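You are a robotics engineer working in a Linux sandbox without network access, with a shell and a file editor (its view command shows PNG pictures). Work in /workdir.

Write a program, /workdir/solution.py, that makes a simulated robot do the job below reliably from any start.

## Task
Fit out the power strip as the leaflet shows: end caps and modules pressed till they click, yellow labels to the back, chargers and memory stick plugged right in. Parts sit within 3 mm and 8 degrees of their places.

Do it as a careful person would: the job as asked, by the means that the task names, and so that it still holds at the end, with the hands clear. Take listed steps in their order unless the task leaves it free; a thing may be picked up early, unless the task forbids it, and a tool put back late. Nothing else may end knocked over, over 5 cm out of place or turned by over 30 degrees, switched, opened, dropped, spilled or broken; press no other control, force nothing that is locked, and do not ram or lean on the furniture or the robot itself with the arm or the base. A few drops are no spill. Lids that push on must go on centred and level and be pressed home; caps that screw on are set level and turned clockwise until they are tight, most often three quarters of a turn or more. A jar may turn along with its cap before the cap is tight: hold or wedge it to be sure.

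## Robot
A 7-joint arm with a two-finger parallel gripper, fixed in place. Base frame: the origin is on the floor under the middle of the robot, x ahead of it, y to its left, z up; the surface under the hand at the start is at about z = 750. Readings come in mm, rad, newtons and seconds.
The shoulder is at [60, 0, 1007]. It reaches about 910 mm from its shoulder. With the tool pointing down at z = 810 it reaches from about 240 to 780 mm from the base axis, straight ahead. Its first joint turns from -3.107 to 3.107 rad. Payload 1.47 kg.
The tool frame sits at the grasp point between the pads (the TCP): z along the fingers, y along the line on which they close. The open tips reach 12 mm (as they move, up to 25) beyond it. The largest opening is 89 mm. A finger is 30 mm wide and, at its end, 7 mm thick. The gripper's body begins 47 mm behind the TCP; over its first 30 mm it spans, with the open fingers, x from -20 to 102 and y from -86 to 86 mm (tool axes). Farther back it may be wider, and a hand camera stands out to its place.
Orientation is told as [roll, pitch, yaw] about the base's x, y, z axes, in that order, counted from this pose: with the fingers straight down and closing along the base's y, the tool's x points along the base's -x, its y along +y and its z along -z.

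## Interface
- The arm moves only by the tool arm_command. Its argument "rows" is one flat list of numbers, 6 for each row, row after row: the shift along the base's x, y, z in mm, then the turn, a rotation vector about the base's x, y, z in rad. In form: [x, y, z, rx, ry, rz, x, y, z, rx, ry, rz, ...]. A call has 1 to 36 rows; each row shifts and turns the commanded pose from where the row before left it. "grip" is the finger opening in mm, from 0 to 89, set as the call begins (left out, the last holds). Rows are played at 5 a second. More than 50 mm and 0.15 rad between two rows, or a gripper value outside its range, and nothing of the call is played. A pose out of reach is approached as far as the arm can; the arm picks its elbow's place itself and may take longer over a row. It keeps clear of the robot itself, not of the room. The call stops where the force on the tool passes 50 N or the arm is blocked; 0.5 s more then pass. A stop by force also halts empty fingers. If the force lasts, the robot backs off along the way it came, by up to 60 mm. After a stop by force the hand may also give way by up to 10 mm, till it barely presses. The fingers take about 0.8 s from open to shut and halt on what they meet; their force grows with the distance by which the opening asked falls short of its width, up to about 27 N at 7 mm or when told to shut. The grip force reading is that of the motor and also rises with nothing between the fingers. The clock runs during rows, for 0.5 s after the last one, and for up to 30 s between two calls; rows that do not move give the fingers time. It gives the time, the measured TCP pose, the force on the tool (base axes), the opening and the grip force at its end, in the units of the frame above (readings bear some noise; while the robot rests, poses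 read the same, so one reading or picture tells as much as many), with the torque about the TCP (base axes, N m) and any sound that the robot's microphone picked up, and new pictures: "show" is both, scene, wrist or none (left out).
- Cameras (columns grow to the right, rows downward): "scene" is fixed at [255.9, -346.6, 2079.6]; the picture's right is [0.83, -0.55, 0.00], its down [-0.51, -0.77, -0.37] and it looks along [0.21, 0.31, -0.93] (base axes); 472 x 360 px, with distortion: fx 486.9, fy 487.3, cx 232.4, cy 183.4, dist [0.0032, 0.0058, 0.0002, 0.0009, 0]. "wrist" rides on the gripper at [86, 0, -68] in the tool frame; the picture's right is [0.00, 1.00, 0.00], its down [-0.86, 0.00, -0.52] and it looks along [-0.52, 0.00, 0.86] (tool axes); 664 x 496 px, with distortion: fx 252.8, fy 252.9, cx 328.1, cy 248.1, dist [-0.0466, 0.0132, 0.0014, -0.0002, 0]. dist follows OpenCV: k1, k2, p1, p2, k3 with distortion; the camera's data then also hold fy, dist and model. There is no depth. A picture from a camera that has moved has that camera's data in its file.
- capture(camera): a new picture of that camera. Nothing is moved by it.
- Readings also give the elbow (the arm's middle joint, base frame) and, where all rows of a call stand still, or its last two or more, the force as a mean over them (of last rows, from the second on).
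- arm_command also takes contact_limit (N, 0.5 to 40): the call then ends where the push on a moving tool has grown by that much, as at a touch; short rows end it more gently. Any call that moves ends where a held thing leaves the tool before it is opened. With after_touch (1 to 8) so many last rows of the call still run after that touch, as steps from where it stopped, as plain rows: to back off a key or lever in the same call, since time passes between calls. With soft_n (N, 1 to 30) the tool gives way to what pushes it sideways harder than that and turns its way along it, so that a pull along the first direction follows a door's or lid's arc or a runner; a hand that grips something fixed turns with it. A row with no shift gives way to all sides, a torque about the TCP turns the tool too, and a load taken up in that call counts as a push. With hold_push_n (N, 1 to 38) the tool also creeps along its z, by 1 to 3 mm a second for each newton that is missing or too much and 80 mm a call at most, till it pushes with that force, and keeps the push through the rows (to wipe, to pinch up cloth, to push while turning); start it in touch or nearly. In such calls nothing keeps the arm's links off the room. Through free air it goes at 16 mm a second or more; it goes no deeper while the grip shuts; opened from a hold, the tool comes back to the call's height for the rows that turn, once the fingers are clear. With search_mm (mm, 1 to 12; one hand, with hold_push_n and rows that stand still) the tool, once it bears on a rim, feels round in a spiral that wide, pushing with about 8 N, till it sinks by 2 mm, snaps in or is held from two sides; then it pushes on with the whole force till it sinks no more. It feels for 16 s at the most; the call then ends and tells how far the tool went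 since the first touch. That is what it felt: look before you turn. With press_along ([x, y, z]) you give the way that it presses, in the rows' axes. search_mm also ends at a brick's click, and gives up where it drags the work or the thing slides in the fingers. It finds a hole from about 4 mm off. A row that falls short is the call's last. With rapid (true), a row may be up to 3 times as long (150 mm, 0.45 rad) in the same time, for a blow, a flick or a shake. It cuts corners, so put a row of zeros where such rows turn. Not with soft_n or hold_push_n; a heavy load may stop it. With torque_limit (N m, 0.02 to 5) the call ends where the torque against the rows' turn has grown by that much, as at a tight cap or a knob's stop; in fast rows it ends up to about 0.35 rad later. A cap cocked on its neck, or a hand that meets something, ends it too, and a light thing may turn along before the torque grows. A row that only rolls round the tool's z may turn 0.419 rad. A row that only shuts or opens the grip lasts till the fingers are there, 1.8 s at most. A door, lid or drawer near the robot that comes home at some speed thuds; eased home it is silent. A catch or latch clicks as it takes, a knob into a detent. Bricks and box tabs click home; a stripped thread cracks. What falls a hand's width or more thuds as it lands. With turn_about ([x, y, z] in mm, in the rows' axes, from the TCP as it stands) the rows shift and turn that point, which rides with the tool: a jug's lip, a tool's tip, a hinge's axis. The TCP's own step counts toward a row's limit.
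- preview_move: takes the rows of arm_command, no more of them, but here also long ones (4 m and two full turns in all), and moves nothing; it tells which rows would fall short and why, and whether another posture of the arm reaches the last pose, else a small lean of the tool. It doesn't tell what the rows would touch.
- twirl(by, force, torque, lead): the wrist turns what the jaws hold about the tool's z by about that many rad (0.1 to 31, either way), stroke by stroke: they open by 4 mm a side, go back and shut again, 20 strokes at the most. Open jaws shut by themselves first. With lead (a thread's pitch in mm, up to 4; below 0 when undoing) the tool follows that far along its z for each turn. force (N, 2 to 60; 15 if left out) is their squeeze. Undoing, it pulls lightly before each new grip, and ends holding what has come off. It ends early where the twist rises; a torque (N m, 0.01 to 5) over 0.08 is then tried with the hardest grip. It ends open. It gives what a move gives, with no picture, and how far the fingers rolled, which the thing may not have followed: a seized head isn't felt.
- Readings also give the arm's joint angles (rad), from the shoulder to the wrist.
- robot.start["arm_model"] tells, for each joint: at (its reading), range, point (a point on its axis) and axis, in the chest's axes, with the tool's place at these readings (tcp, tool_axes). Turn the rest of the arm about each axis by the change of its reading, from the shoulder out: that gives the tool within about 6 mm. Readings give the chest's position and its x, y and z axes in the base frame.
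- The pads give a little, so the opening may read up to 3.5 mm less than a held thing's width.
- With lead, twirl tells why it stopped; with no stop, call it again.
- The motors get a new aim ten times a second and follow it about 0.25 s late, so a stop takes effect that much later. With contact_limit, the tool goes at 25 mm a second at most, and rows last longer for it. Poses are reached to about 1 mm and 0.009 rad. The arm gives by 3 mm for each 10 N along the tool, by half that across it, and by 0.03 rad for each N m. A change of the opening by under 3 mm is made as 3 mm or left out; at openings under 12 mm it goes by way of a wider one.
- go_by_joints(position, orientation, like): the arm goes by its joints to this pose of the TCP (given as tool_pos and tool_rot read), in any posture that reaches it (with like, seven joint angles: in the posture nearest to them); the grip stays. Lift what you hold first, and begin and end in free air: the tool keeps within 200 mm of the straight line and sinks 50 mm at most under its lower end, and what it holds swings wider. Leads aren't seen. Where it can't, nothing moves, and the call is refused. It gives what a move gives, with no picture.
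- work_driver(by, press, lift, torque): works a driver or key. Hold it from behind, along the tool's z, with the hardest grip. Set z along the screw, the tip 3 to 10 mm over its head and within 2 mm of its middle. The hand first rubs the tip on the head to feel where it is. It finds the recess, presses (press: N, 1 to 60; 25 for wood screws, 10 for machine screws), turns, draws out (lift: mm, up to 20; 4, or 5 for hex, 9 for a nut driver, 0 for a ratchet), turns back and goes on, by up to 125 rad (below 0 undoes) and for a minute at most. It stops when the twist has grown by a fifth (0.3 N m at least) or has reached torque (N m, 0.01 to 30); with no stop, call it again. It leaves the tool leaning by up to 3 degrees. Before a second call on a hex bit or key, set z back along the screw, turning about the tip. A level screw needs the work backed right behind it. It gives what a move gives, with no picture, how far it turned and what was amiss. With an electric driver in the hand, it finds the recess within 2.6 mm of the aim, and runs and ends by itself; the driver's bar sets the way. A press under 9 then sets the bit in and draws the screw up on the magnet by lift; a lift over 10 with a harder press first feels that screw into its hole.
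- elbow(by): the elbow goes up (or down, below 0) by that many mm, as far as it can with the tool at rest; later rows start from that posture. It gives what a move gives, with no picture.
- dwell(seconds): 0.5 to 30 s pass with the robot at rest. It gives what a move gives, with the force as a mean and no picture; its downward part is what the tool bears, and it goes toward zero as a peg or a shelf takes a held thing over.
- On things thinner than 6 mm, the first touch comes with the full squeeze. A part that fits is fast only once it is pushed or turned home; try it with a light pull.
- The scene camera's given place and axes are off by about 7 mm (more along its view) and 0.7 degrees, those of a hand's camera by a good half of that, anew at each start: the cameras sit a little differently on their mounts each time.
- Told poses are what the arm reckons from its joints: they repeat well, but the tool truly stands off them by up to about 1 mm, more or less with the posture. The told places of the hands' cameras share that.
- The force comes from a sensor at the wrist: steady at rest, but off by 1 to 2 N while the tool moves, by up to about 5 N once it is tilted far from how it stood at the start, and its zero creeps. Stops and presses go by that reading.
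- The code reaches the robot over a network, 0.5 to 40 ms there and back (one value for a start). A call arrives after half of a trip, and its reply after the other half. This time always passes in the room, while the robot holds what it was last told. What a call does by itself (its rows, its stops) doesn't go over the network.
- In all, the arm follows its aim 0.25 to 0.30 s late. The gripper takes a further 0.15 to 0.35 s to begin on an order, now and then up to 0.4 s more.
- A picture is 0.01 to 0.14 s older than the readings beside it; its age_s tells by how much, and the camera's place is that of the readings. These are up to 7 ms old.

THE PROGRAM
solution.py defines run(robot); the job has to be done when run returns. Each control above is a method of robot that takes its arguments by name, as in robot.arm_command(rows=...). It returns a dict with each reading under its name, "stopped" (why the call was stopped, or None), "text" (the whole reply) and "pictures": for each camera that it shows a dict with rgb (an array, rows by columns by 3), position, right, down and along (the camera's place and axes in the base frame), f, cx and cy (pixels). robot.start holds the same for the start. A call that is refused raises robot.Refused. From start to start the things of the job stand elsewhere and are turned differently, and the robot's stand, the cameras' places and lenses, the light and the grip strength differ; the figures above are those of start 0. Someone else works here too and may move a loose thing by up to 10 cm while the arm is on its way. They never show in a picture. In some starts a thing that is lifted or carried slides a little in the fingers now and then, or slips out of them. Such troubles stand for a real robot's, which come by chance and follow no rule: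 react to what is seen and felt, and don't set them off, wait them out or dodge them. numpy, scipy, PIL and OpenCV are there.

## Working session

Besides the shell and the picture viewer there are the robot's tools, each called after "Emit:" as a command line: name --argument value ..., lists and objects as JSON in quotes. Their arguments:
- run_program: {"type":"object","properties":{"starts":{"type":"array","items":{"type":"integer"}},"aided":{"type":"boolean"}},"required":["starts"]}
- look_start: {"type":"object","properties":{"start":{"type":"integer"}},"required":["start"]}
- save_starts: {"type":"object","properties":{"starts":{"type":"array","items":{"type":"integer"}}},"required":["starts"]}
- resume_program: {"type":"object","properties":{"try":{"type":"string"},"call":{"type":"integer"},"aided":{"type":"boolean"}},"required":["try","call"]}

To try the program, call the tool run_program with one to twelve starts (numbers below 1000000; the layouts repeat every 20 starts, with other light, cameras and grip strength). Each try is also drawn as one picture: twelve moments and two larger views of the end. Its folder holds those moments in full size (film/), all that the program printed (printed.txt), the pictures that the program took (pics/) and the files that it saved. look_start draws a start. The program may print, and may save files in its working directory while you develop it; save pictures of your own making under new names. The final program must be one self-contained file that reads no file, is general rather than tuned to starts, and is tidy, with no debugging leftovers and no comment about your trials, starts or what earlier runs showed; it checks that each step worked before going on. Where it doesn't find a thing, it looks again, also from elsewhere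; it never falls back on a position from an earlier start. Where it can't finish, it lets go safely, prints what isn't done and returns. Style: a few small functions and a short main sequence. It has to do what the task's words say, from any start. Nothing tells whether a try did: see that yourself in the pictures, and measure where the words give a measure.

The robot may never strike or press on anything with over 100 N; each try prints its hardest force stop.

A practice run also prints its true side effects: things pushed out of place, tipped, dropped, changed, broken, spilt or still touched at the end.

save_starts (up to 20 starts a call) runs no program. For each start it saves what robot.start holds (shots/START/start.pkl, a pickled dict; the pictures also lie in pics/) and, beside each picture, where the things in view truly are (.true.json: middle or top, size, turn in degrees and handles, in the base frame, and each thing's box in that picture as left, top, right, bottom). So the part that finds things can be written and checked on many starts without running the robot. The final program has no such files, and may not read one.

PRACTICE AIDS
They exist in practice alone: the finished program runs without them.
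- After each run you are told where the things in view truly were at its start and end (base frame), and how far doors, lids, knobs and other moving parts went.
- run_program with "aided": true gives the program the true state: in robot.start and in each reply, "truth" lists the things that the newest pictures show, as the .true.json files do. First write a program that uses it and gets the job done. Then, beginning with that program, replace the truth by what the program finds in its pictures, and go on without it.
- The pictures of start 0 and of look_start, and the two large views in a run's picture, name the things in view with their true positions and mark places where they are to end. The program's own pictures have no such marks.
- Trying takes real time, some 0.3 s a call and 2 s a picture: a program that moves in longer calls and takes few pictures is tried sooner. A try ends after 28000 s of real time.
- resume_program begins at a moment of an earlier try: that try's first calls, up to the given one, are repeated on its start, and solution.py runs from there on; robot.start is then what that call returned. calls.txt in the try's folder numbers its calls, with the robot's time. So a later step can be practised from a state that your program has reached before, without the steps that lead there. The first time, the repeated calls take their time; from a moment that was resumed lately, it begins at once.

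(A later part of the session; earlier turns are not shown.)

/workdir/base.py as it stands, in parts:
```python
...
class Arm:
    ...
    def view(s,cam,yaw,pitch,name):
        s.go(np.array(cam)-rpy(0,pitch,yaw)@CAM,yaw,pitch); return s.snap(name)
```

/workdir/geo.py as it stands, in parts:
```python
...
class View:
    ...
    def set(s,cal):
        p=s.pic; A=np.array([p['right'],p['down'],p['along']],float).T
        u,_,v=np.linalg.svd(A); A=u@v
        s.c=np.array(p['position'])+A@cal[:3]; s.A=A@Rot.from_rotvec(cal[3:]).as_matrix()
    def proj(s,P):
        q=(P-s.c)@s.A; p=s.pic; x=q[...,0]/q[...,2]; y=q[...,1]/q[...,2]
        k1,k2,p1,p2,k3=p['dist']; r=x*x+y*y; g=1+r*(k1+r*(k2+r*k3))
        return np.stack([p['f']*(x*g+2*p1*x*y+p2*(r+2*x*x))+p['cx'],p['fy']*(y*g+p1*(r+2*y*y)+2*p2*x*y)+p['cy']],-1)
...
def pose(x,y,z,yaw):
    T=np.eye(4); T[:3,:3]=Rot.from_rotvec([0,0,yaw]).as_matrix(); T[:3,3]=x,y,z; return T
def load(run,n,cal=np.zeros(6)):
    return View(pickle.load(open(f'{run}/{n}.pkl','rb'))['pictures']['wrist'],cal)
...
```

View /workdir/v/t1.png

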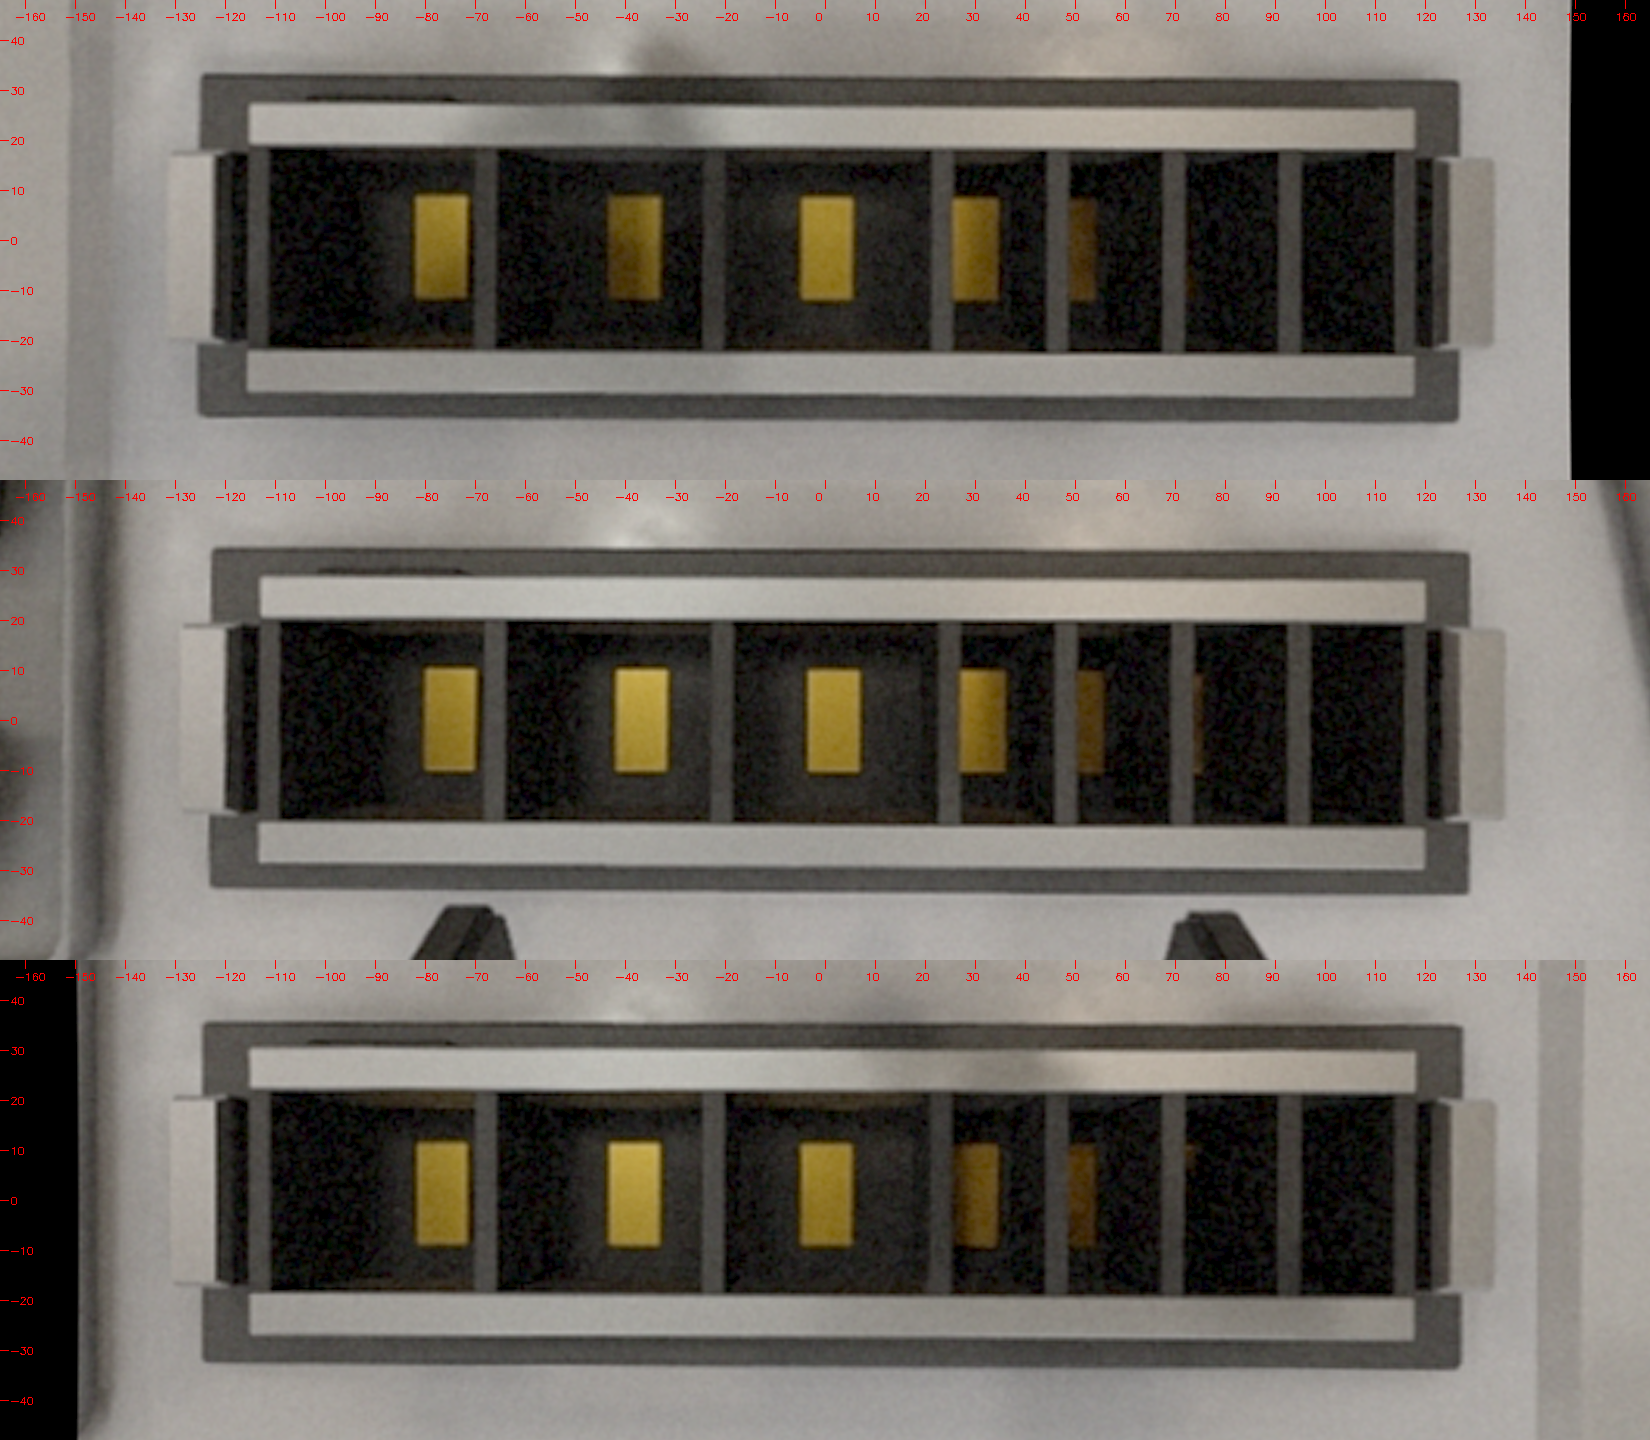

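```bash
cd /workdir; cat >> geo.py <<'E'

def box(x0,x1,y0,y1,z0,z1): return np.array([[x0,y0,z0],[x1,y1,z1]],float)
def box_edges(b,which='tvb'):
    (x0,y0,z0),(x1,y1,z1)=b; c=[(x0,y0),(x1,y0),(x1,y1),(x0,y1)]; E=[]
    for i in range(4):
        a,d=c[i],c[(i+1)%4]
        if 't' in which: E.append([(*a,z1),(*d,z1)])
        if 'b' in which: E.append([(*a,z0),(*d,z0)])
        if 'v' in which: E.append([(*a,z0),(*a,z1)])
    return E
def hidden(P,eye,boxes,m=0.15):
    d=eye-P; d=np.where(abs(d)<1e-9,1e-9,d); h=np.zeros(len(P),bool)
    for b in boxes:
        t0=(b[0]+m-P)/d; t1=(b[1]-m-P)/d
        lo=np.minimum(t0,t1).max(1); hi=np.maximum(t0,t1).min(1)
        h|=(hi>np.maximum(lo,0))&(lo<1)
    return h
def gmask(uv):
    u,v=uv[:,0],uv[:,1]; a=abs(u-331)
    return (v>445)|((v>290)&(a>85)&(a<140+(v-290)*1.1))|(u<8)|(u>655)|(v<8)
def peaks(view,uv,n,rng,half=2):
    t=np.stack([-n[:,1],n[:,0]],1); s=np.arange(-rng-1,rng+1.01,0.5); l=np.arange(-half,half+1.)
    q=(uv[:,None,None]+s[None,:,None,None]*n[:,None,None]+l[None,None,:,None]*t[:,None,None]).astype(np.float32)
    pr=cv2.remap(view.img,q[...,0].reshape(len(uv),-1),q[...,1].reshape(len(uv),-1),cv2.INTER_CUBIC).reshape(len(uv),len(s),len(l),3).mean(2)
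    g=np.linalg.norm(pr[:,2:]-pr[:,:-2],axis=2)/1.732; s=s[1:-1]
    m=g[:,1:-1]; ok=(m>=g[:,:-2])&(m>g[:,2:])&(m>2.5)
    sc=np.where(ok,np.minimum(m,15)*np.exp(-.5*(s[1:-1]/(rng*.5))**2),0); j=sc.argmax(1)+1; i=np.arange(len(uv))
    a,b,c=g[i,j-1],g[i,j],g[i,j+1]
    return s[j]+0.5*0.5*(a-c)/np.minimum(a-2*b+c,-1e-6),np.where(sc.max(1)>0,b,0)
def pfit(model,p0,views,free,cal=None,rngs=(6,4,3,2,2),step=4,draw=None,mask=gmask,viewerr=0):
    """model(p)->(edges,boxes,T)"""
    p=dict(p0); cal0=np.zeros(6) if cal is None else cal.copy(); fc='cal' in free; keys=[k for k in free if k!='cal']
    E=np.array(model(p)[0],float); L=np.linalg.norm(E[:,1]-E[:,0],axis=1)
    idx=np.concatenate([[i]*max(1,int(l/step)) for i,l in enumerate(L)]); fr=np.concatenate([(np.arange(max(1,int(l/step)))+1)/(max(1,int(l/step))+1) for l in L])
    def pts(p):
        E,B,T=model(p); E=np.array(E,float); d=E[idx,1]-E[idx,0]
        return E[idx,0]+fr[:,None]*d,d/np.linalg.norm(d,axis=1)[:,None],B,T
    ve=np.zeros((len(views),3))
    for rng in rngs:
        P,D,B,T=pts(p); obs=[]
        for v,e in zip(views,ve):
            v.set(cal0); W=P@T[:3,:3].T+T[:3,3]+e; uv=v.proj(W)
            ok=~hidden(P,(v.c-T[:3,3])@T[:3,:3],B)&~mask(uv)&((W-v.c)@v.A[:,2]>20)
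            k=np.flatnonzero(ok); t=v.proj(W[k]+D[k]@T[:3,:3].T)-uv[k]; t/=np.linalg.norm(t,axis=1)[:,None]; n=np.stack([t[:,1],-t[:,0]],1)
            o,g=peaks(v,uv[k],n,rng); good=g>0
            obs.append((k[good],(uv[k]+o[:,None]*n)[good],n[good],np.minimum(g[good]/12,1),uv[k]))
        def unpack(x):
            q=dict(p); q.update(zip(keys,x)); c=x[len(keys):len(keys)+6]*[1,1,1,.01,.01,.01] if fc else cal0
            return q,c,(x[-3*len(views):].reshape(-1,3) if viewerr else ve)
        def res(x):
            q,c,e=unpack(x); P,D,B,T=pts(q); W=P@T[:3,:3].T+T[:3,3]; r=[]
            for v,(k,m,n,w,_),ee in zip(views,obs,e):
                v.set(c); r.append(((v.proj(W[k]+ee)-m)*n).sum(1)*w)
            if viewerr: r+= [e.ravel()*viewerr/10]*100
            return np.concatenate(r)
        x0=np.r_[[p[k] for k in keys],cal0/[1,1,1,.01,.01,.01] if fc else [],ve.ravel() if viewerr else []]
        sol=least_squares(res,x0,loss='cauchy',f_scale=rng*0.15,max_nfev=15)
        p,cal0,ve=unpack(sol.x)
    print('median res',np.median(abs(sol.fun[:sum(len(o[0]) for o in obs)])),len(sol.fun), {k:round(float(p[k]),2) for k in keys},'cal',cal0*[1,1,1,57.3,57.3,57.3])
    if viewerr: print(ve)
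    if draw:
        ims=[]
        for v,(k,m,n,w,uv) in zip(views,obs):
            lo=np.maximum(uv.min(0)-10,0).astype(int); hi=(uv.max(0)+10).astype(int); im=v.rgb[lo[1]:hi[1],lo[0]:hi[0],::-1]; s=min(600/im.shape[0],600/im.shape[1])
            im=cv2.resize((255*(im/255.)**.55).astype(np.uint8),None,fx=s,fy=s,interpolation=cv2.INTER_CUBIC)
            for a in uv: cv2.circle(im,tuple(((a-lo+.5)*s-.5).round().astype(int).tolist()),1,(0,0,255),-1)
            c=np.zeros((600,600,3),np.uint8); c[:im.shape[0],:im.shape[1]]=im[:600,:600]; ims.append(c)
        while len(ims)%3: ims.append(c*0)
        cv2.imwrite(draw,np.vstack([np.hstack(ims[i:i+3]) for i in range(0,len(ims),3)]))
    return p,cal0
E
cat > m_strip.py <<'E'
from geo import *
def strip(p):
    g=type('o',(),p)
    B=[box(-g.bl,g.bl,-g.bw,g.bw,0,g.bh),box(-g.L,g.L,g.wi,g.wo,g.bh,g.H),box(-g.L,g.L,-g.wo,-g.wi,g.bh,g.H),
       box(g.p0,g.p1,-g.pw,g.pw,g.bh,g.ph),box(-g.p1,-g.p0,-g.pw,g.pw,g.bh,g.ph)]
    E=box_edges(B[0],'tb')
    for b in B[1:]: E+=box_edges(b,'t')
    for i in range(8):
        x=p[f'd{i}']; b=box(x-g.dw/2,x+g.dw/2,-g.wi,g.wi,g.bh,g.dh); B.append(b); E+=box_edges(b,'t')[1::2]
    return E,B,pose(g.x,g.y,g.z,np.radians(g.yaw))
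p=dict(x=570,y=10,z=750,yaw=-90,bl=155,bw=42.5,bh=4,L=116.5,wi=20,wo=29,H=42,p0=123,p1=132.5,pw=18.5,ph=42,dw=4.3,dh=42)
for i,x in enumerate([-114.5,-69,-23,22.5,45.5,68.5,91.5,114.5]): p[f'd{i}']=x
if __name__=='__main__':
    V=[load('runs/004_start13',f's{i}') for i in range(10)]
    p,cal=pfit(strip,p,V,['x','y','yaw','cal'],rngs=(8,6,4,3))
    p,cal=pfit(strip,p,V,[k for k in p if k!='H']+['cal'],cal,rngs=(3,2,2),draw='v/t1.png',viewerr=3)
    np.save('cal13.npy',cal)
E
time python3 m_strip.py
```

```text
median res 0.36880751417900925 5293 {'x': 569.75, 'y': 8.91, 'yaw': -90.11} cal [-0.96  0.51  0.04  0.16 -0.25 -0.17]
median res 0.13027099714478865 8222 {'x': 569.85, 'y': 8.83, 'z': 749.77, 'yaw': -90.07, 'bl': 154.79, 'bw': 42.3, 'bh': 5.06, 'L': 116.23, 'wi': 20.3, 'wo': 28.7, 'p0': 123.5, 'p1': 132.63, 'pw': 19.25, 'ph': 41.39, 'dw': 4.56, 'dh': 41.09, 'd0': -114.93, 'd1': -69.39, 'd2': -23.7, 'd3': 21.98, 'd4': 45.17, 'd5': 68.42, 'd6': 91.72, 'd7': 114.83} cal [-1.12  0.21  0.8   0.11 -0.21 -0.2 ]
[[-0.37 -0.    0.16]
 [-0.04 -0.29  0.14]
 [-0.15 -0.08 -0.03]
 [-0.16 -0.02 -0.07]
 [ 0.    0.21 -0.18]
 [-0.11 -0.03 -0.3 ]
 [ 0.06 -0.17  0.24]
 [ 0.62  0.01  0.22]
 [ 0.38 -0.02 -0.19]
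 [-0.06  0.46  0.01]]
real	0m3.721s
user	0m6.937s
sys	0m0.120s
```

View /workdir/v/t1.png

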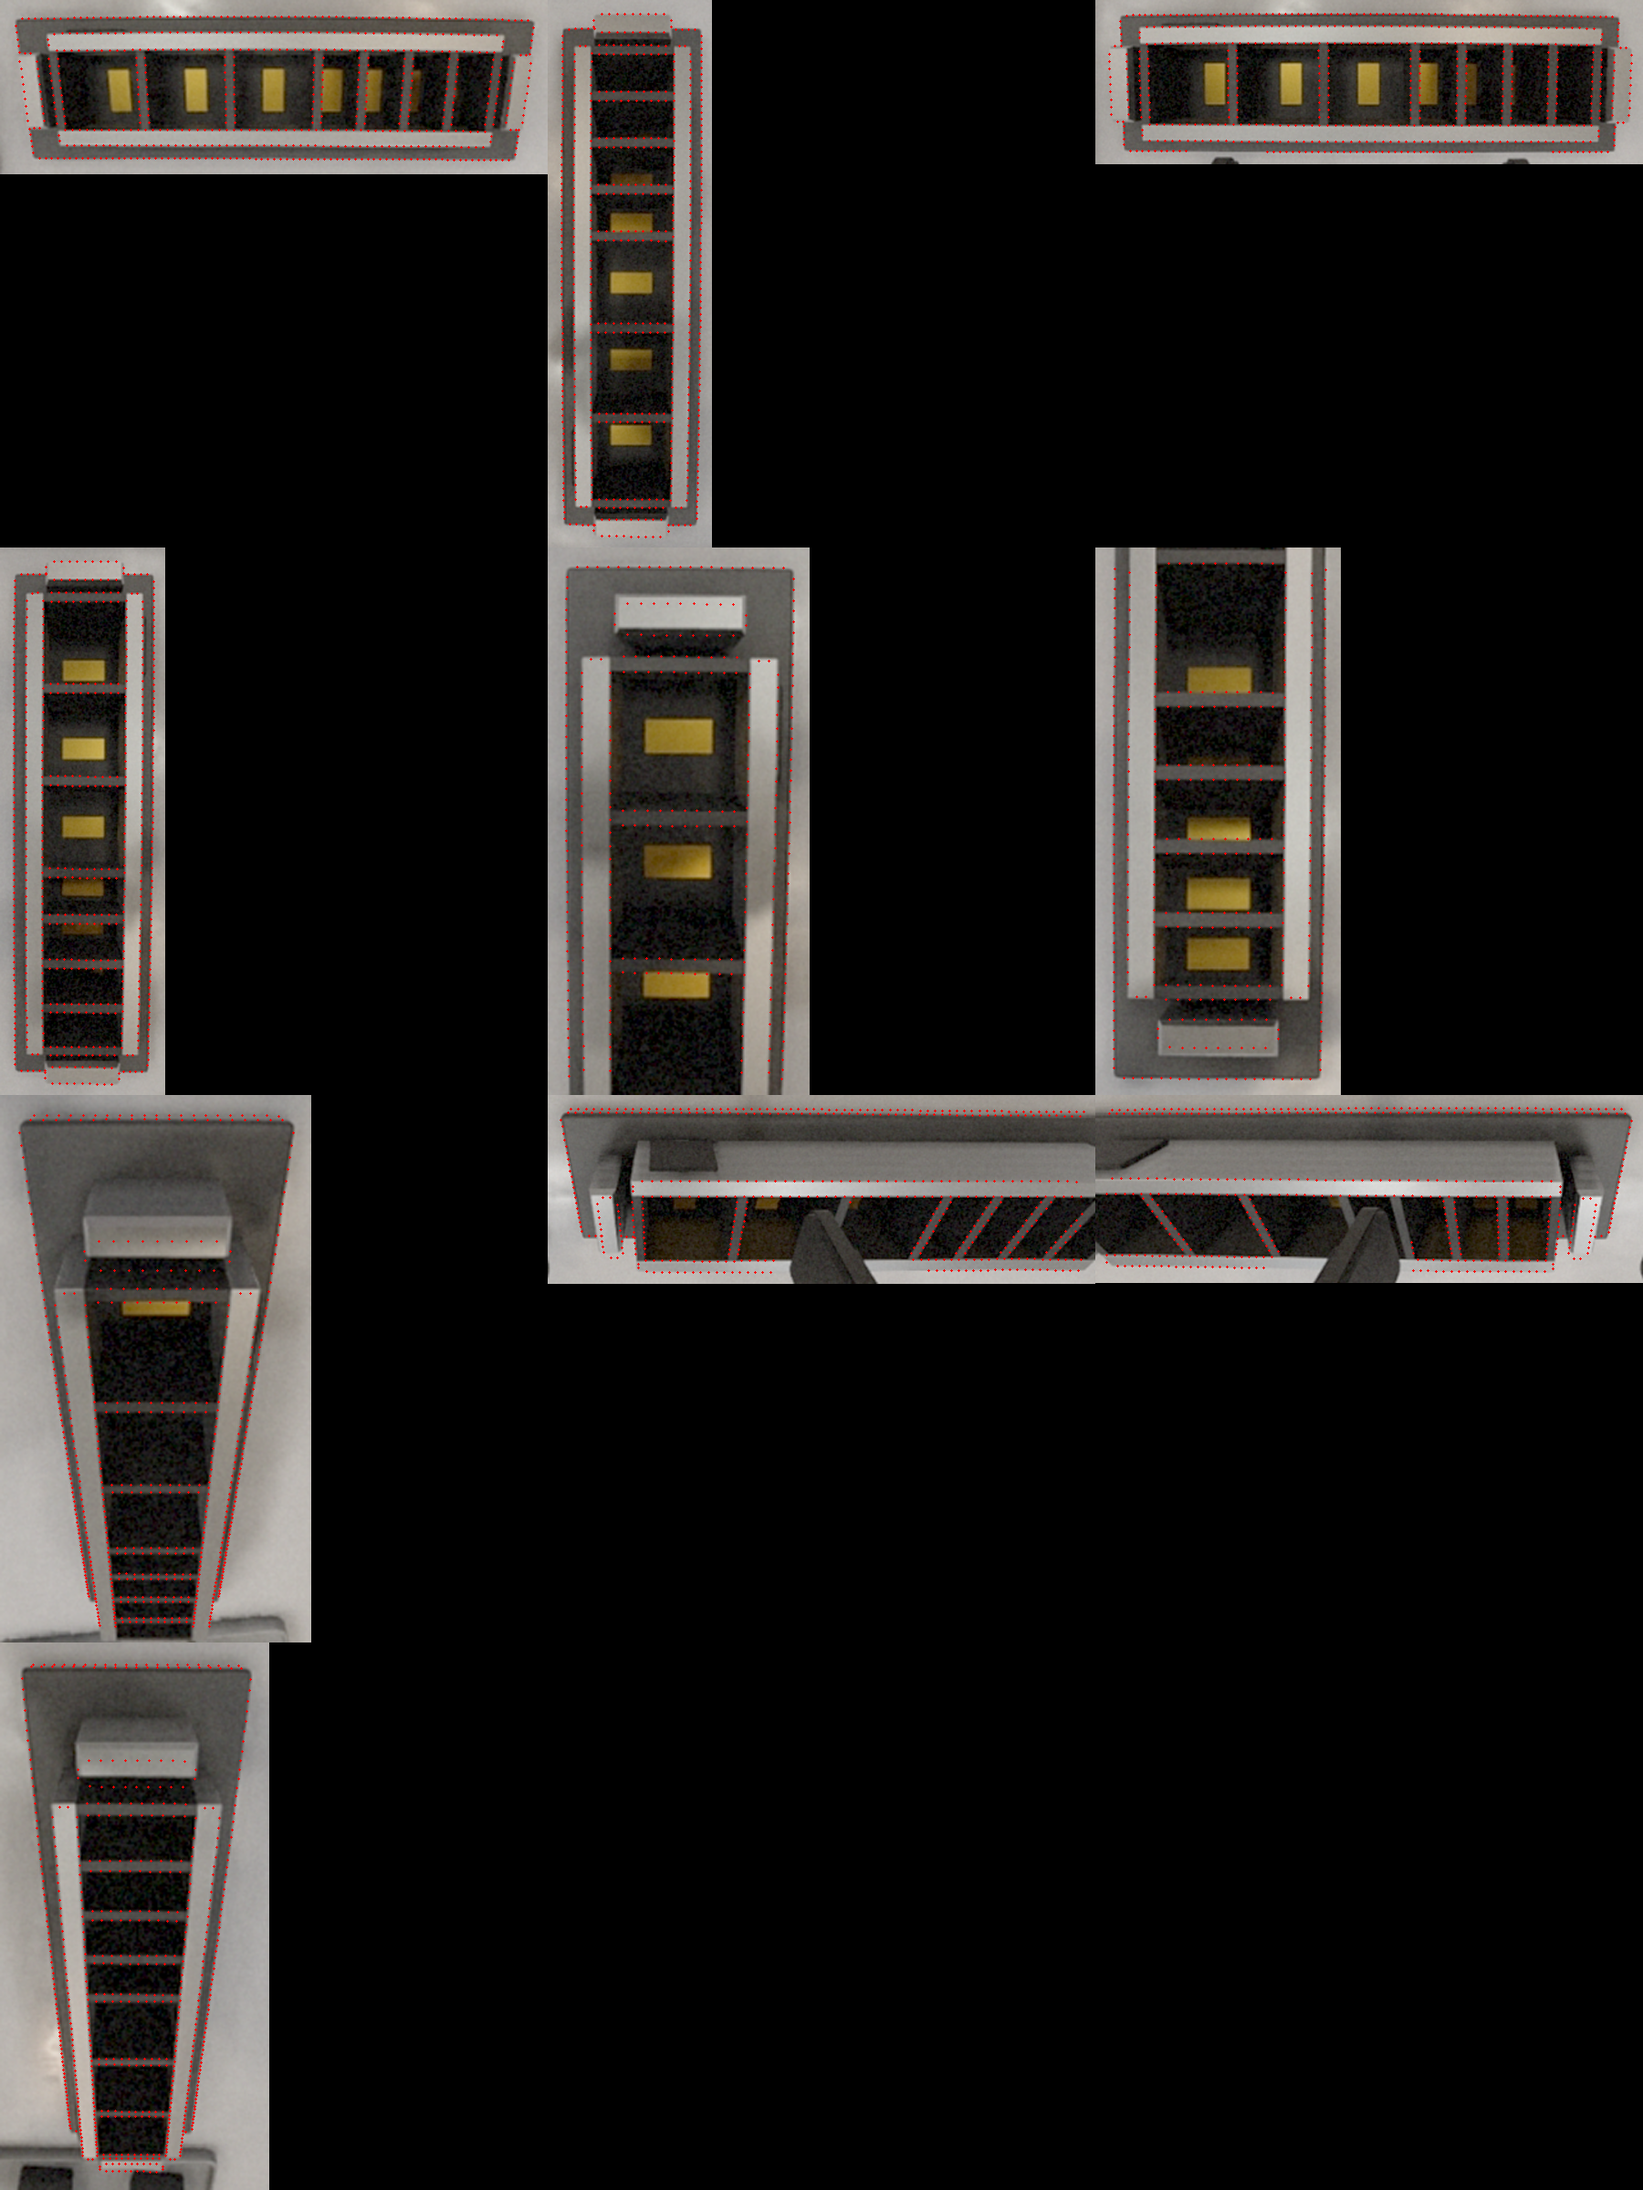

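```bash
cd /workdir; cat > m_parts.py <<'E'
from geo import *
import m_strip
cal=np.load('cal13.npy'); run='runs/004_start13'
V=[load(run,f's{i}') for i in range(10)]
p=dict(m_strip.p); p.update(x=569.85,y=8.83,z=750,ph=35,p0=127,p1=139,pw=20,bh=4)
p,cal=pfit(m_strip.strip,p,V,['x','y','yaw','ph','p0','p1','pw'],cal,rngs=(5,4,3))
p,cal=pfit(m_strip.strip,p,V,[k for k in p if k not in ()]+['cal'],cal,rngs=(3,2,2),viewerr=3)
np.save('cal13.npy',cal)
def module(p):
    g=type('o',(),p)
    B=[box(-g.a,g.a,-g.b,g.b,g.h,g.H),box(-g.fa,g.fa,-g.fb,g.fb,g.f0,g.h)]
    E=box_edges(B[0])+box_edges(B[1],'v')+box_edges(box(-g.la,g.la,g.l0,g.l1,0,g.H),'t')
    return E,B,pose(g.x,g.y,g.z,np.radians(g.yaw))
V=[load(run,n) for n in ['m0','m1','m2','m3','s4','s7']]
for nm,x,y,yaw,a in [('video',550,232,-98,11),('usb',550,285,-93,11),('white',635,237,-96,22.5)]:
    p=dict(x=x,y=y-1,z=754,yaw=yaw,a=a,b=22.5,h=28,H=39,fa=a-2.2,fb=19.7,f0=3,la=a-2,l0=14,l1=21)
    VV=V if nm=='video' else V[1:4] if nm=='usb' else [V[0]]+V[2:]
    p,_=pfit(module,p,VV,['x','y','yaw'],cal,rngs=(5,3),step=2)
    p,_=pfit(module,p,VV,[k for k in p if k not in ('z','f0')],cal,rngs=(3,2,2),step=2,draw=f'v/t_{nm}.png',viewerr=3)
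def plain(p):
    g=type('o',(),p); B=[box(-g.a,g.a,-g.b,g.b,g.h,g.H)]
    return box_edges(B[0]),B,pose(g.x,g.y,g.z,np.radians(g.yaw))
V=[load(run,n) for n in ['e0','e1','e2','e3']]
p=dict(x=508,y=-279,z=754,yaw=-85,a=13,b=29,h=0,H=45)
p,_=pfit(plain,p,V,[k for k in p if k!='z'],cal,rngs=(4,3,2,2),step=2,draw='v/t_cap.png')
E
python3 m_parts.py | grep median; python3 -c "
import cv2
cv2.imwrite('v/t1.png',cv2.resize(cv2.imread('v/t_video.png'),None,fx=.7,fy=.7,interpolation=cv2.INTER_AREA))"
```

```text
median res 0.43823925736235503 5370 {'x': 569.78, 'y': 8.98, 'yaw': -90.08, 'ph': 38.01, 'p0': 126.05, 'p1': 135.69, 'pw': 19.63} cal [-1.12  0.21  0.8   0.11 -0.21 -0.2 ]
median res 0.11240841555289137 9571 {'x': 569.86, 'y': 8.8, 'z': 754.89, 'yaw': -90.07, 'bl': 154.8, 'bw': 42.27, 'bh': 0.0, 'L': 116.18, 'wi': 20.29, 'wo': 28.68, 'H': 36.95, 'p0': 125.98, 'p1': 135.38, 'pw': 19.63, 'ph': 33.11, 'dw': 4.56, 'dh': 35.94, 'd0': -114.97, 'd1': -69.42, 'd2': -23.73, 'd3': 21.97, 'd4': 45.15, 'd5': 68.41, 'd6': 91.71, 'd7': 114.84} cal [-1.16  0.2   0.82  0.1  -0.2  -0.2 ]
median res 0.661312563419407 748 {'x': 550.48, 'y': 231.44, 'yaw': -99.38} cal [-1.16  0.2   0.82  0.1  -0.2  -0.2 ]
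median res 0.23964939599784946 2528 {'x': 550.27, 'y': 231.42, 'yaw': -97.96, 'a': 10.87, 'b': 22.36, 'h': 27.36, 'H': 38.78, 'fa': 8.61, 'fb': 20.09, 'la': 9.31, 'l0': 14.27, 'l1': 21.25} cal [-1.16  0.2   0.82  0.1  -0.2  -0.2 ]
median res 0.500950314119051 409 {'x': 550.59, 'y': 284.3, 'yaw': -92.84} cal [-1.16  0.2   0.82  0.1  -0.2  -0.2 ]
median res 0.21777299802649597 1306 {'x': 550.62, 'y': 284.38, 'yaw': -92.87, 'a': 10.86, 'b': 22.32, 'h': 27.43, 'H': 38.78, 'fa': 8.56, 'fb': 20.16, 'la': 9.52, 'l0': 13.98, 'l1': 21.14} cal [-1.16  0.2   0.82  0.1  -0.2  -0.2 ]
median res 0.5758420110121226 797 {'x': 634.98, 'y': 236.21, 'yaw': -95.7} cal [-1.16  0.2   0.82  0.1  -0.2  -0.2 ]
median res 0.2082714718350243 2358 {'x': 634.87, 'y': 236.03, 'yaw': -96.11, 'a': 22.41, 'b': 22.41, 'h': 26.77, 'H': 37.94, 'fa': 19.81, 'fb': 20.13, 'la': 20.38, 'l0': 14.79, 'l1': 20.98} cal [-1.16  0.2   0.82  0.1  -0.2  -0.2 ]
median res 0.39127952010808764 541 {'x': 506.83, 'y': -279.29, 'yaw': -85.06, 'a': 12.27, 'b': 27.78, 'h': -0.88, 'H': 43.98} cal [-1.16  0.2   0.82  0.1  -0.2  -0.2 ]
```

View /workdir/v/t1.png

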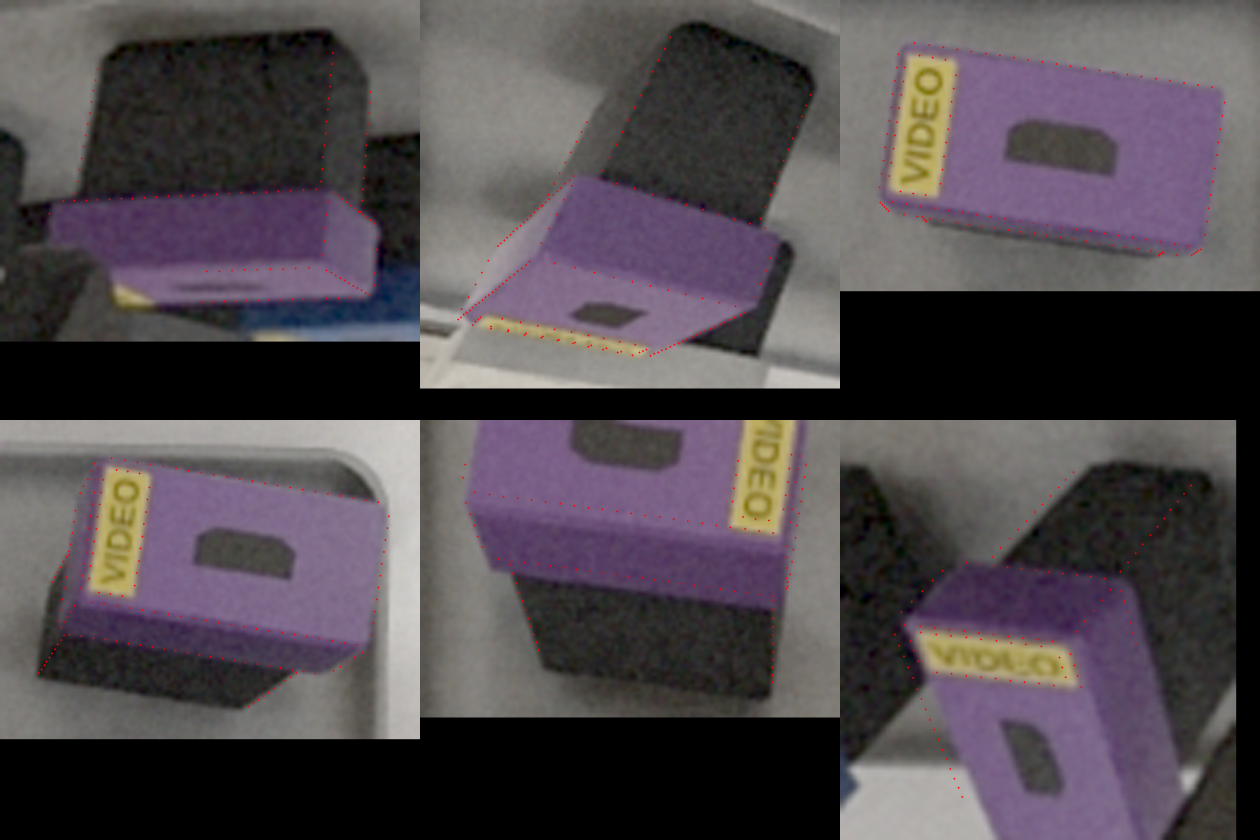

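```bash
cd /workdir; cat > base.py <<'E'
import numpy as np, cv2, pickle
from scipy.spatial.transform import Rotation as Rot
np.set_printoptions(suppress=True,precision=2,linewidth=160)
R0 = np.diag([-1.0, 1.0, -1.0]); P=np.pi
CAM=np.array([86,0,-68.])
def rpy(r=0,p=0,y=0): return Rot.from_euler('xyz',[r,p,y]).as_matrix()@R0
class Arm:
    def __init__(s,robot):
        s.robot=robot; s.note(robot.start); s.sync(); s.yaw=robot.start['tool_rot'][2]%(2*np.pi)
    def sync(s): s.cp,s.cR=s.p.copy(),s.R.copy()
    def note(s,r):
        s.r=r; s.p=np.array(r['tool_pos'],float); s.R=rpy(*r['tool_rot']); s.f=np.array(r['wrist_force']); return r
    def home(s):
        r=s.note(s.robot.go_by_joints(position=[430,0,1030],orientation=[0,0,np.pi],like=[0,0,0,2,0,1.2,0])); s.yaw=np.pi; s.sync()
    def cmd(s,rows,**kw):
        r=s.note(s.robot.arm_command(rows=[float(x) for x in np.ravel(rows)],**kw))
        for q in np.reshape(rows,(-1,6)): s.cp=s.cp+q[:3]; s.cR=Rot.from_rotvec(q[3:]).as_matrix()@s.cR
        if r['stopped'] or 'hold_push_n' in kw: s.sync()
        return r
    def say(s,tag=''):
        r=s.r; extra=[l for l in r['text'].split('\n') if l.split(':')[0] not in ('time_s','tool_pos','tool_rot','wrist_force','moment','opening','grip_force','joint angles','elbow','chest position','chest axes') and not l.startswith('joints allow')]
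        print(tag,'p',s.p,'e',s.p-s.cp,'r',Rot.from_matrix(s.R@s.cR.T).as_rotvec()*1000,'F',s.f,'M',r['moment'],'op',r['opening'],r['grip_force'],extra or '')
    def go(s,p,yaw=None,pitch=0,step=45,v=False,**kw):
        yaw=s.yaw if yaw is None else yaw
        p=np.array(p,float); R=rpy(0,pitch,yaw)
        dy=yaw-s.yaw
        w=Rot.from_matrix(Rot.from_rotvec([0,0,-dy]).as_matrix()@R@s.cR.T).as_rotvec()
        d=p-s.cp
        n=max(1,int(np.ceil(max(np.linalg.norm(d)/step,np.hypot(dy,np.linalg.norm(w))/0.14))))
        Rs=[Rot.from_rotvec([0,0,dy*i/n])*Rot.from_rotvec(w*i/n) for i in range(n+1)]
        rows=[np.r_[d/n,(Rs[i+1]*Rs[i].inv()).as_rotvec()] for i in range(n)]+[np.zeros(6)]
        r=s.cmd(rows,**kw); s.yaw=yaw
        if v or r['stopped']: s.say('go')
        return r
    def dz(s,d,**kw): return s.go(s.cp+[0,0,d],**kw)
    def grip(s,g): s.cmd([[0]*6]*3,grip=g); s.say(f'grip {g}')
    def snap(s,name):
        r=dict(s.robot.capture(camera='wrist')); r['last']={k:v for k,v in s.r.items() if k not in('pictures','truth')}
        pickle.dump(r,open(name+'.pkl','wb'))
        return r
    def view(s,cam,yaw,pitch,name):
        s.go(np.array(cam)-rpy(0,pitch,yaw)@CAM,yaw,pitch); return s.snap(name)
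E
cat base.py > solution.py; cat >> solution.py <<'E'
def run(robot):
    a=Arm(robot); a.home()
    a.go([420,0,800],P/2,v=True)
    for i in range(7): a.cmd([[0.3,0,0,0,0,0],[0]*6]); a.say('0.3')
    for i in range(4): a.cmd([[0,0.6,0,0,0,0],[0]*6]); a.say('0.6')
    for i in range(5): a.cmd([[0,0,-2,0,0,0],[0]*6]); a.say('-2')
    for g in [89,70,58,45,30,20,9,0]:
        a.go([420,0,785],grip=g); a.grip(g); a.snap(f'g{g}')
        a.dz(-28,step=1.5,contact_limit=3)
        a.dz(-1); a.say('  more')
    a.go([420,0,900],grip=89)
E
```

```text
(no output)
```

Emit:
run_program --starts '[13]' --aided true

```text
start 13: the program ran to its end; ended at 72 s after 59 calls; force stops 0; side effects: none; picture: runs/005_start13/film.png
truly, at the start (base frame, mm): power strip middle [570.0, 10.0, 771.0], turned -90.0 degrees; end cap middle [508.0, -278.0, 776.0], turned -85.0 degrees; end cap middle [526.0, -361.0, 776.0], turned -68.0 degrees; switch module middle [635.0, 315.0, 773.0], turned -86.0 degrees; white socket module middle [635.0, 237.0, 773.0], turned -96.0 degrees; orange socket module middle [635.0, 393.0, 773.0], turned -81.0 degrees; usb module middle [550.0, 285.0, 773.0], turned -93.0 degrees; network module middle [550.0, 395.0, 773.0], turned -85.0 degrees; video module middle [550.0, 232.0, 773.0], turned -98.0 degrees; blank module middle [550.0, 340.0, 773.0], turned -88.0 degrees; white charger middle [605.0, -313.0, 791.0], turned -78.0 degrees; black charger middle [589.0, -245.0, 791.0], turned -78.0 degrees; memory stick middle [620.0, -383.0, 791.0], turned -78.0 degrees; parts tray middle [615.0, 315.0, 755.0], turned -90.0 degrees
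truly, at the end (base frame, mm): power strip middle [570.0, 10.0, 771.0], turned -90.0 degrees; end cap middle [508.0, -278.0, 776.0], turned -85.0 degrees; end cap middle [526.0, -361.0, 776.0], turned -68.0 degrees; switch module middle [635.0, 315.0, 773.0], turned -86.0 degrees; white socket module middle [635.0, 237.0, 773.0], turned -96.0 degrees; orange socket module middle [635.0, 393.0, 773.0], turned -81.0 degrees; usb module middle [550.0, 285.0, 773.0], turned -93.0 degrees; network module middle [550.0, 395.0, 773.0], turned -85.0 degrees; video module middle [550.0, 232.0, 773.0], turned -98.0 degrees; blank module middle [550.0, 340.0, 773.0], turned -88.0 degrees; white charger middle [605.0, -313.0, 791.0], turned -78.0 degrees; black charger middle [589.0, -245.0, 791.0], turned -78.0 degrees; memory stick middle [620.0, -383.0, 791.0], turned -78.0 degrees; parts tray middle [580.0, -319.0, 763.0], turned -78.0 degrees; parts tray middle [615.0, 315.0, 755.0], turned -90.0 degrees
.0 ['mean force: [0.21, 0.3, -0.14]']
go p [420.1  -0.5 773.8] e [0. 0. 0.] r [0. 0. 0.] F [-0.1  0.3  0.8] M [-0.07, -0.02, 0.0] op 44.9 0.0 ["stopped in row 9: the force on the tool changed by as much as was asked; the commanded pose now lies on the row's line, as far along as the tool got"]
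  more p [420.3  -0.5 773.8] e [0.2 0.  1. ] r [0.  0.  0.2] F [-0.7  0.4  3. ] M [-0.06, 0.0, 0.0] op 45.3 0.0 
grip 30 p [419.7   0.5 784.6] e [-0.3  0.5 -0.4] r [-2.   -2.    0.21] F [0.4 0.3 0.2] M [-0.03, 0.05, 0.0] op 29.7 0.0 ['mean force: [0.32, 0.32, 0.15]']
go p [420.    0.8 775.2] e [0. 0. 0.] r [0. 0. 0.] F [0.3 0.3 0.8] M [-0.05, 0.02, 0.0] op 29.7 0.0 ["stopped in row 9: the force on the tool changed by as much as was asked; the commanded pose now lies on the row's line, as far along as the tool got"]
  more p [420.1   0.8 775.1] e [0.1 0.  0.9] r [ 0.  -2.   0.2] F [-0.3  0.3  3.1] M [-0.04, 0.08, 0.0] op 29.7 0.5 
grip 20 p [419.5  -0.4 785.1] e [-0.5 -0.4  0.1] r [-0.   2.   0.2] F [ 0.2 -0.1  0.2] M [0.01, 0.02, -0.01] op 19.6 0.1 ['mean force: [0.21, -0.1, 0.22]']
go p [419.9  -0.6 775.4] e [0. 0. 0.] r [0. 0. 0.] F [0.1 0.3 0.9] M [-0.04, 0.02, -0.01] op 19.6 0.0 ["stopped in row 8: the force on the tool changed by as much as was asked; the commanded pose now lies on the row's line, as far along as the tool got"]
  more p [420.   -0.6 775.3] e [0.1 0.  0.9] r [-0.   2.   0.2] F [-0.7  0.1  3.3] M [-0.01, 0.01, 0.0] op 19.6 0.1 
grip 9 p [419.8   0.6 785. ] e [-0.2  0.6  0. ] r [-0.   2.   0.2] F [0.2 0.2 0.5] M [-0.03, 0.03, 0.0] op 9.2 0.1 ['mean force: [0.19, 0.19, 0.57]']
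go p [420.4   0.  775.4] e [0. 0. 0.] r [0. 0. 0.] F [0.3 0.3 1.1] M [-0.06, 0.04, 0.0] op 9.2 0.2 ["stopped in row 9: the force on the tool changed by as much as was asked; the commanded pose now lies on the row's line, as far along as the tool got"]
  more p [420.5   0.  775.4] e [0.1 0.  1. ] r [0.  0.  0.2] F [-0.6  0.2  3.4] M [-0.02, 0.04, -0.01] op 9.2 0.1 
grip 0 p [419.   -0.3 784.6] e [-1.  -0.3 -0.4] r [-0.   2.   0.2] F [0.2 0.3 0.3] M [-0.04, 0.03, 0.0] op 0.0 20.5 ['mean force: [0.22, 0.32, 0.31]']
go p [419.3  -0.  774.6] e [0. 0. 0.] r [0. 0. 0.] F [0.3 0.1 0.5] M [-0.02, 0.03, 0.0] op 0.0 21.1 ["stopped in row 9: the force on the tool changed by as much as was asked; the commanded pose now lies on the row's line, as far along as the tool got"]
  more p [419.4  -0.  774.6] e [ 0.1 -0.   1. ] r [-0.   2.   0.2] F [-0.5  0.1  3. ] M [0.0, 0.05, 0.0] op 0.0 20.9
```

```bash
cd /workdir; cat $(ls -d runs/* | tail -1)/printed.txt
```

```text
go p [420.4  -0.1 799.6] e [ 0.4 -0.1 -0.4] r [ 5.    4.   -1.79] F [ 0.2 -0.1  0.1] M [0.01, 0.02, 0.0] op 88.8 0.1 
0.3 p [420.4  -0.1 799.9] e [ 0.1 -0.1 -0.1] r [5.   4.   0.21] F [0.1 0.  0.1] M [0.01, 0.01, -0.01] op 88.8 0.1 
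0.3 p [421.3   0.1 799.6] e [ 0.7  0.1 -0.4] r [5.   4.   0.21] F [0.1 0.1 0.1] M [-0.01, 0.01, 0.0] op 88.8 0.0 
0.3 p [421.3   0.1 799.6] e [ 0.4  0.1 -0.4] r [5.   4.   0.21] F [0.1 0.  0. ] M [0.0, 0.01, -0.01] op 88.8 0.1 
0.3 p [421.3   0.1 799.6] e [ 0.1  0.1 -0.4] r [5.   4.   0.21] F [0.2 0.1 0.1] M [-0.01, 0.02, 0.0] op 88.8 0.1 
0.3 p [421.3   0.1 799.6] e [-0.2  0.1 -0.4] r [5.   4.   0.21] F [0.  0.1 0.2] M [-0.02, 0.0, 0.0] op 88.8 0.0 
0.3 p [422.4   0.3 799.8] e [ 0.6  0.3 -0.2] r [5.   4.   0.21] F [0.1 0.4 0.3] M [-0.05, 0.02, 0.0] op 88.8 0.1 
0.3 p [422.3   0.3 799.8] e [ 0.2  0.3 -0.2] r [5.   4.   0.21] F [0.1 0.3 0.2] M [-0.04, 0.02, 0.0] op 88.8 0.1 
0.6 p [422.3   0.3 799.8] e [ 0.2 -0.3 -0.2] r [5.   4.   0.21] F [0.1 0.3 0.3] M [-0.05, 0.01, 0.0] op 88.8 0.0 
0.6 p [422.1   1.5 799.8] e [-0.   0.3 -0.2] r [5.   4.   0.21] F [-0.2  0.   0. ] M [0.0, -0.02, 0.0] op 88.8 0.0 
0.6 p [422.2   1.4 799.8] e [ 0.1 -0.4 -0.2] r [5.   4.   0.21] F [-0.2 -0.1  0. ] M [0.01, -0.02, 0.0] op 88.8 0.1 
0.6 p [422.9   2.7 799.8] e [ 0.8  0.3 -0.2] r [5.   4.   0.21] F [0.2 0.  0. ] M [0.01, 0.02, -0.01] op 88.8 0.0 
-2 p [422.8   2.6 797.8] e [ 0.7  0.2 -0.2] r [5.   4.   0.21] F [-0.2  0.3 -0.2] M [-0.04, -0.04, 0.01] op 88.8 0.1 
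-2 p [422.7   2.6 795.6] e [ 0.6  0.2 -0.4] r [5.   4.   0.21] F [ 0.  -0.1  0.3] M [0.02, -0.01, 0.0] op 88.8 0.1 
-2 p [422.6   2.7 793.6] e [ 0.5  0.3 -0.4] r [5.   4.   0.21] F [0.2 0.  0.4] M [0.0, 0.03, 0.0] op 88.8 0.1 
-2 p [422.6   2.8 791.4] e [ 0.5  0.4 -0.6] r [5.   4.   0.21] F [0.2 0.3 0.2] M [-0.05, 0.03, 0.0] op 88.8 0.1 
-2 p [422.8   2.8 789.6] e [ 0.7  0.4 -0.4] r [5.   4.   0.21] F [0.1 0.1 0.5] M [-0.01, 0.02, -0.01] op 88.8 0.0 
grip 89 p [420.5  -0.1 784.3] e [ 0.5 -0.1 -0.7] r [5.   4.   0.21] F [0.  0.1 0.3] M [-0.02, 0.0, 0.0] op 88.8 0.1 ['mean force: [-0.01, 0.14, 0.29]']
go p [420.9   0.2 762.5] e [0. 0. 0.] r [0. 0. 0.] F [-0.2  0.4  1.1] M [-0.07, 0.01, 0.0] op 88.8 0.1 ["stopped in row 18: the force on the tool changed by as much as was asked; the commanded pose now lies on the row's line, as far along as the tool got"]
  more p [421.4   0.2 762.4] e [0.5 0.  0.9] r [-3.   0.  -1.8] F [ 1.2 -0.2  2.5] M [0.0, 0.07, -0.02] op 88.8 0.3 
grip 70 p [419.4   0.1 784.7] e [-0.6  0.1 -0.3] r [-1.  -1.  -1.8] F [0.1 0.3 0.2] M [-0.04, 0.01, 0.0] op 69.9 0.0 ['mean force: [0.06, 0.22, 0.23]']
go p [419.8   0.1 768.8] e [0. 0. 0.] r [0. 0. 0.] F [0.  0.  1.2] M [-0.01, 0.05, 0.0] op 69.9 0.3 ["stopped in row 14: the force on the tool changed by as much as was asked; the commanded pose now lies on the row's line, as far along as the tool got"]
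  more p [419.9   0.1 768.7] e [0.1 0.  0.9] r [-1.   0.  -1.8] F [-0.4  0.   2.9] M [0.01, 0.08, 0.01] op 70.4 0.7 
grip 58 p [419.2  -0.3 785.2] e [-0.8 -0.3  0.2] r [ 2.  -5.  -1.8] F [ 0.1  0.1 -0.1] M [-0.02, 0.01, 0.0] op 58.0 0.0 ['mean force: [0.06, 0.11, -0.16]']
go p [419.8  -0.  772. ] e [0. 0. 0.] r [0. 0. 0.] F [0.1 0.  1.1] M [-0.02, 0.02, 0.0] op 58.0 0.2 ["stopped in row 11: the force on the tool changed by as much as was asked; the commanded pose now lies on the row's line, as far along as the tool got"]
  more p [419.9  -0.  771.8] e [ 0.1 -0.   0.8] r [-2.   2.   0.2] F [-0.5  0.1  2.5] M [0.02, -0.05, 0.02] op 58.0 0.1 
grip 45 p [419.9   0.2 784.9] e [-0.1  0.2 -0.1] r [-2.  -0.   0.2] F [ 0.1  0.3 -0.1] M [-0.04, 0.02, -0.01] op 44.9 0.0 ['mean force: [0.21, 0.3, -0.14]']
go p [420.1  -0.5 773.8] e [0. 0. 0.] r [0. 0. 0.] F [-0.1  0.3  0.8] M [-0.07, -0.02, 0.0] op 44.9 0.0 ["stopped in row 9: the force on the tool changed by as much as was asked; the commanded pose now lies on the row's line, as far along as the tool got"]
  more p [420.3  -0.5 773.8] e [0.2 0.  1. ] r [0.  0.  0.2] F [-0.7  0.4  3. ] M [-0.06, 0.0, 0.0] op 45.3 0.0 
grip 30 p [419.7   0.5 784.6] e [-0.3  0.5 -0.4] r [-2.   -2.    0.21] F [0.4 0.3 0.2] M [-0.03, 0.05, 0.0] op 29.7 0.0 ['mean force: [0.32, 0.32, 0.15]']
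go p [420.    0.8 775.2] e [0. 0. 0.] r [0. 0. 0.] F [0.3 0.3 0.8] M [-0.05, 0.02, 0.0] op 29.7 0.0 ["stopped in row 9: the force on the tool changed by as much as was asked; the commanded pose now lies on the row's line, as far along as the tool got"]
  more p [420.1   0.8 775.1] e [0.1 0.  0.9] r [ 0.  -2.   0.2] F [-0.3  0.3  3.1] M [-0.04, 0.08, 0.0] op 29.7 0.5 
grip 20 p [419.5  -0.4 785.1] e [-0.5 -0.4  0.1] r [-0.   2.   0.2] F [ 0.2 -0.1  0.2] M [0.01, 0.02, -0.01] op 19.6 0.1 ['mean force: [0.21, -0.1, 0.22]']
go p [419.9  -0.6 775.4] e [0. 0. 0.] r [0. 0. 0.] F [0.1 0.3 0.9] M [-0.04, 0.02, -0.01] op 19.6 0.0 ["stopped in row 8: the force on the tool changed by as much as was asked; the commanded pose now lies on the row's line, as far along as the tool got"]
  more p [420.   -0.6 775.3] e [0.1 0.  0.9] r [-0.   2.   0.2] F [-0.7  0.1  3.3] M [-0.01, 0.01, 0.0] op 19.6 0.1 
grip 9 p [419.8   0.6 785. ] e [-0.2  0.6  0. ] r [-0.   2.   0.2] F [0.2 0.2 0.5] M [-0.03, 0.03, 0.0] op 9.2 0.1 ['mean force: [0.19, 0.19, 0.57]']
go p [420.4   0.  775.4] e [0. 0. 0.] r [0. 0. 0.] F [0.3 0.3 1.1] M [-0.06, 0.04, 0.0] op 9.2 0.2 ["stopped in row 9: the force on the tool changed by as much as was asked; the commanded pose now lies on the row's line, as far along as the tool got"]
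  more p [420.5   0.  775.4] e [0.1 0.  1. ] r [0.  0.  0.2] F [-0.6  0.2  3.4] M [-0.02, 0.04, -0.01] op 9.2 0.1 
grip 0 p [419.   -0.3 784.6] e [-1.  -0.3 -0.4] r [-0.   2.   0.2] F [0.2 0.3 0.3] M [-0.04, 0.03, 0.0] op 0.0 20.5 ['mean force: [0.22, 0.32, 0.31]']
go p [419.3  -0.  774.6] e [0. 0. 0.] r [0. 0. 0.] F [0.3 0.1 0.5] M [-0.02, 0.03, 0.0] op 0.0 21.1 ["stopped in row 9: the force on the tool changed by as much as was asked; the commanded pose now lies on the row's line, as far along as the tool got"]
  more p [419.4  -0.  774.6] e [ 0.1 -0.   1. ] r [-0.   2.   0.2] F [-0.5  0.1  3. ] M [0.0, 0.05, 0.0] op 0.0 20.9 
```

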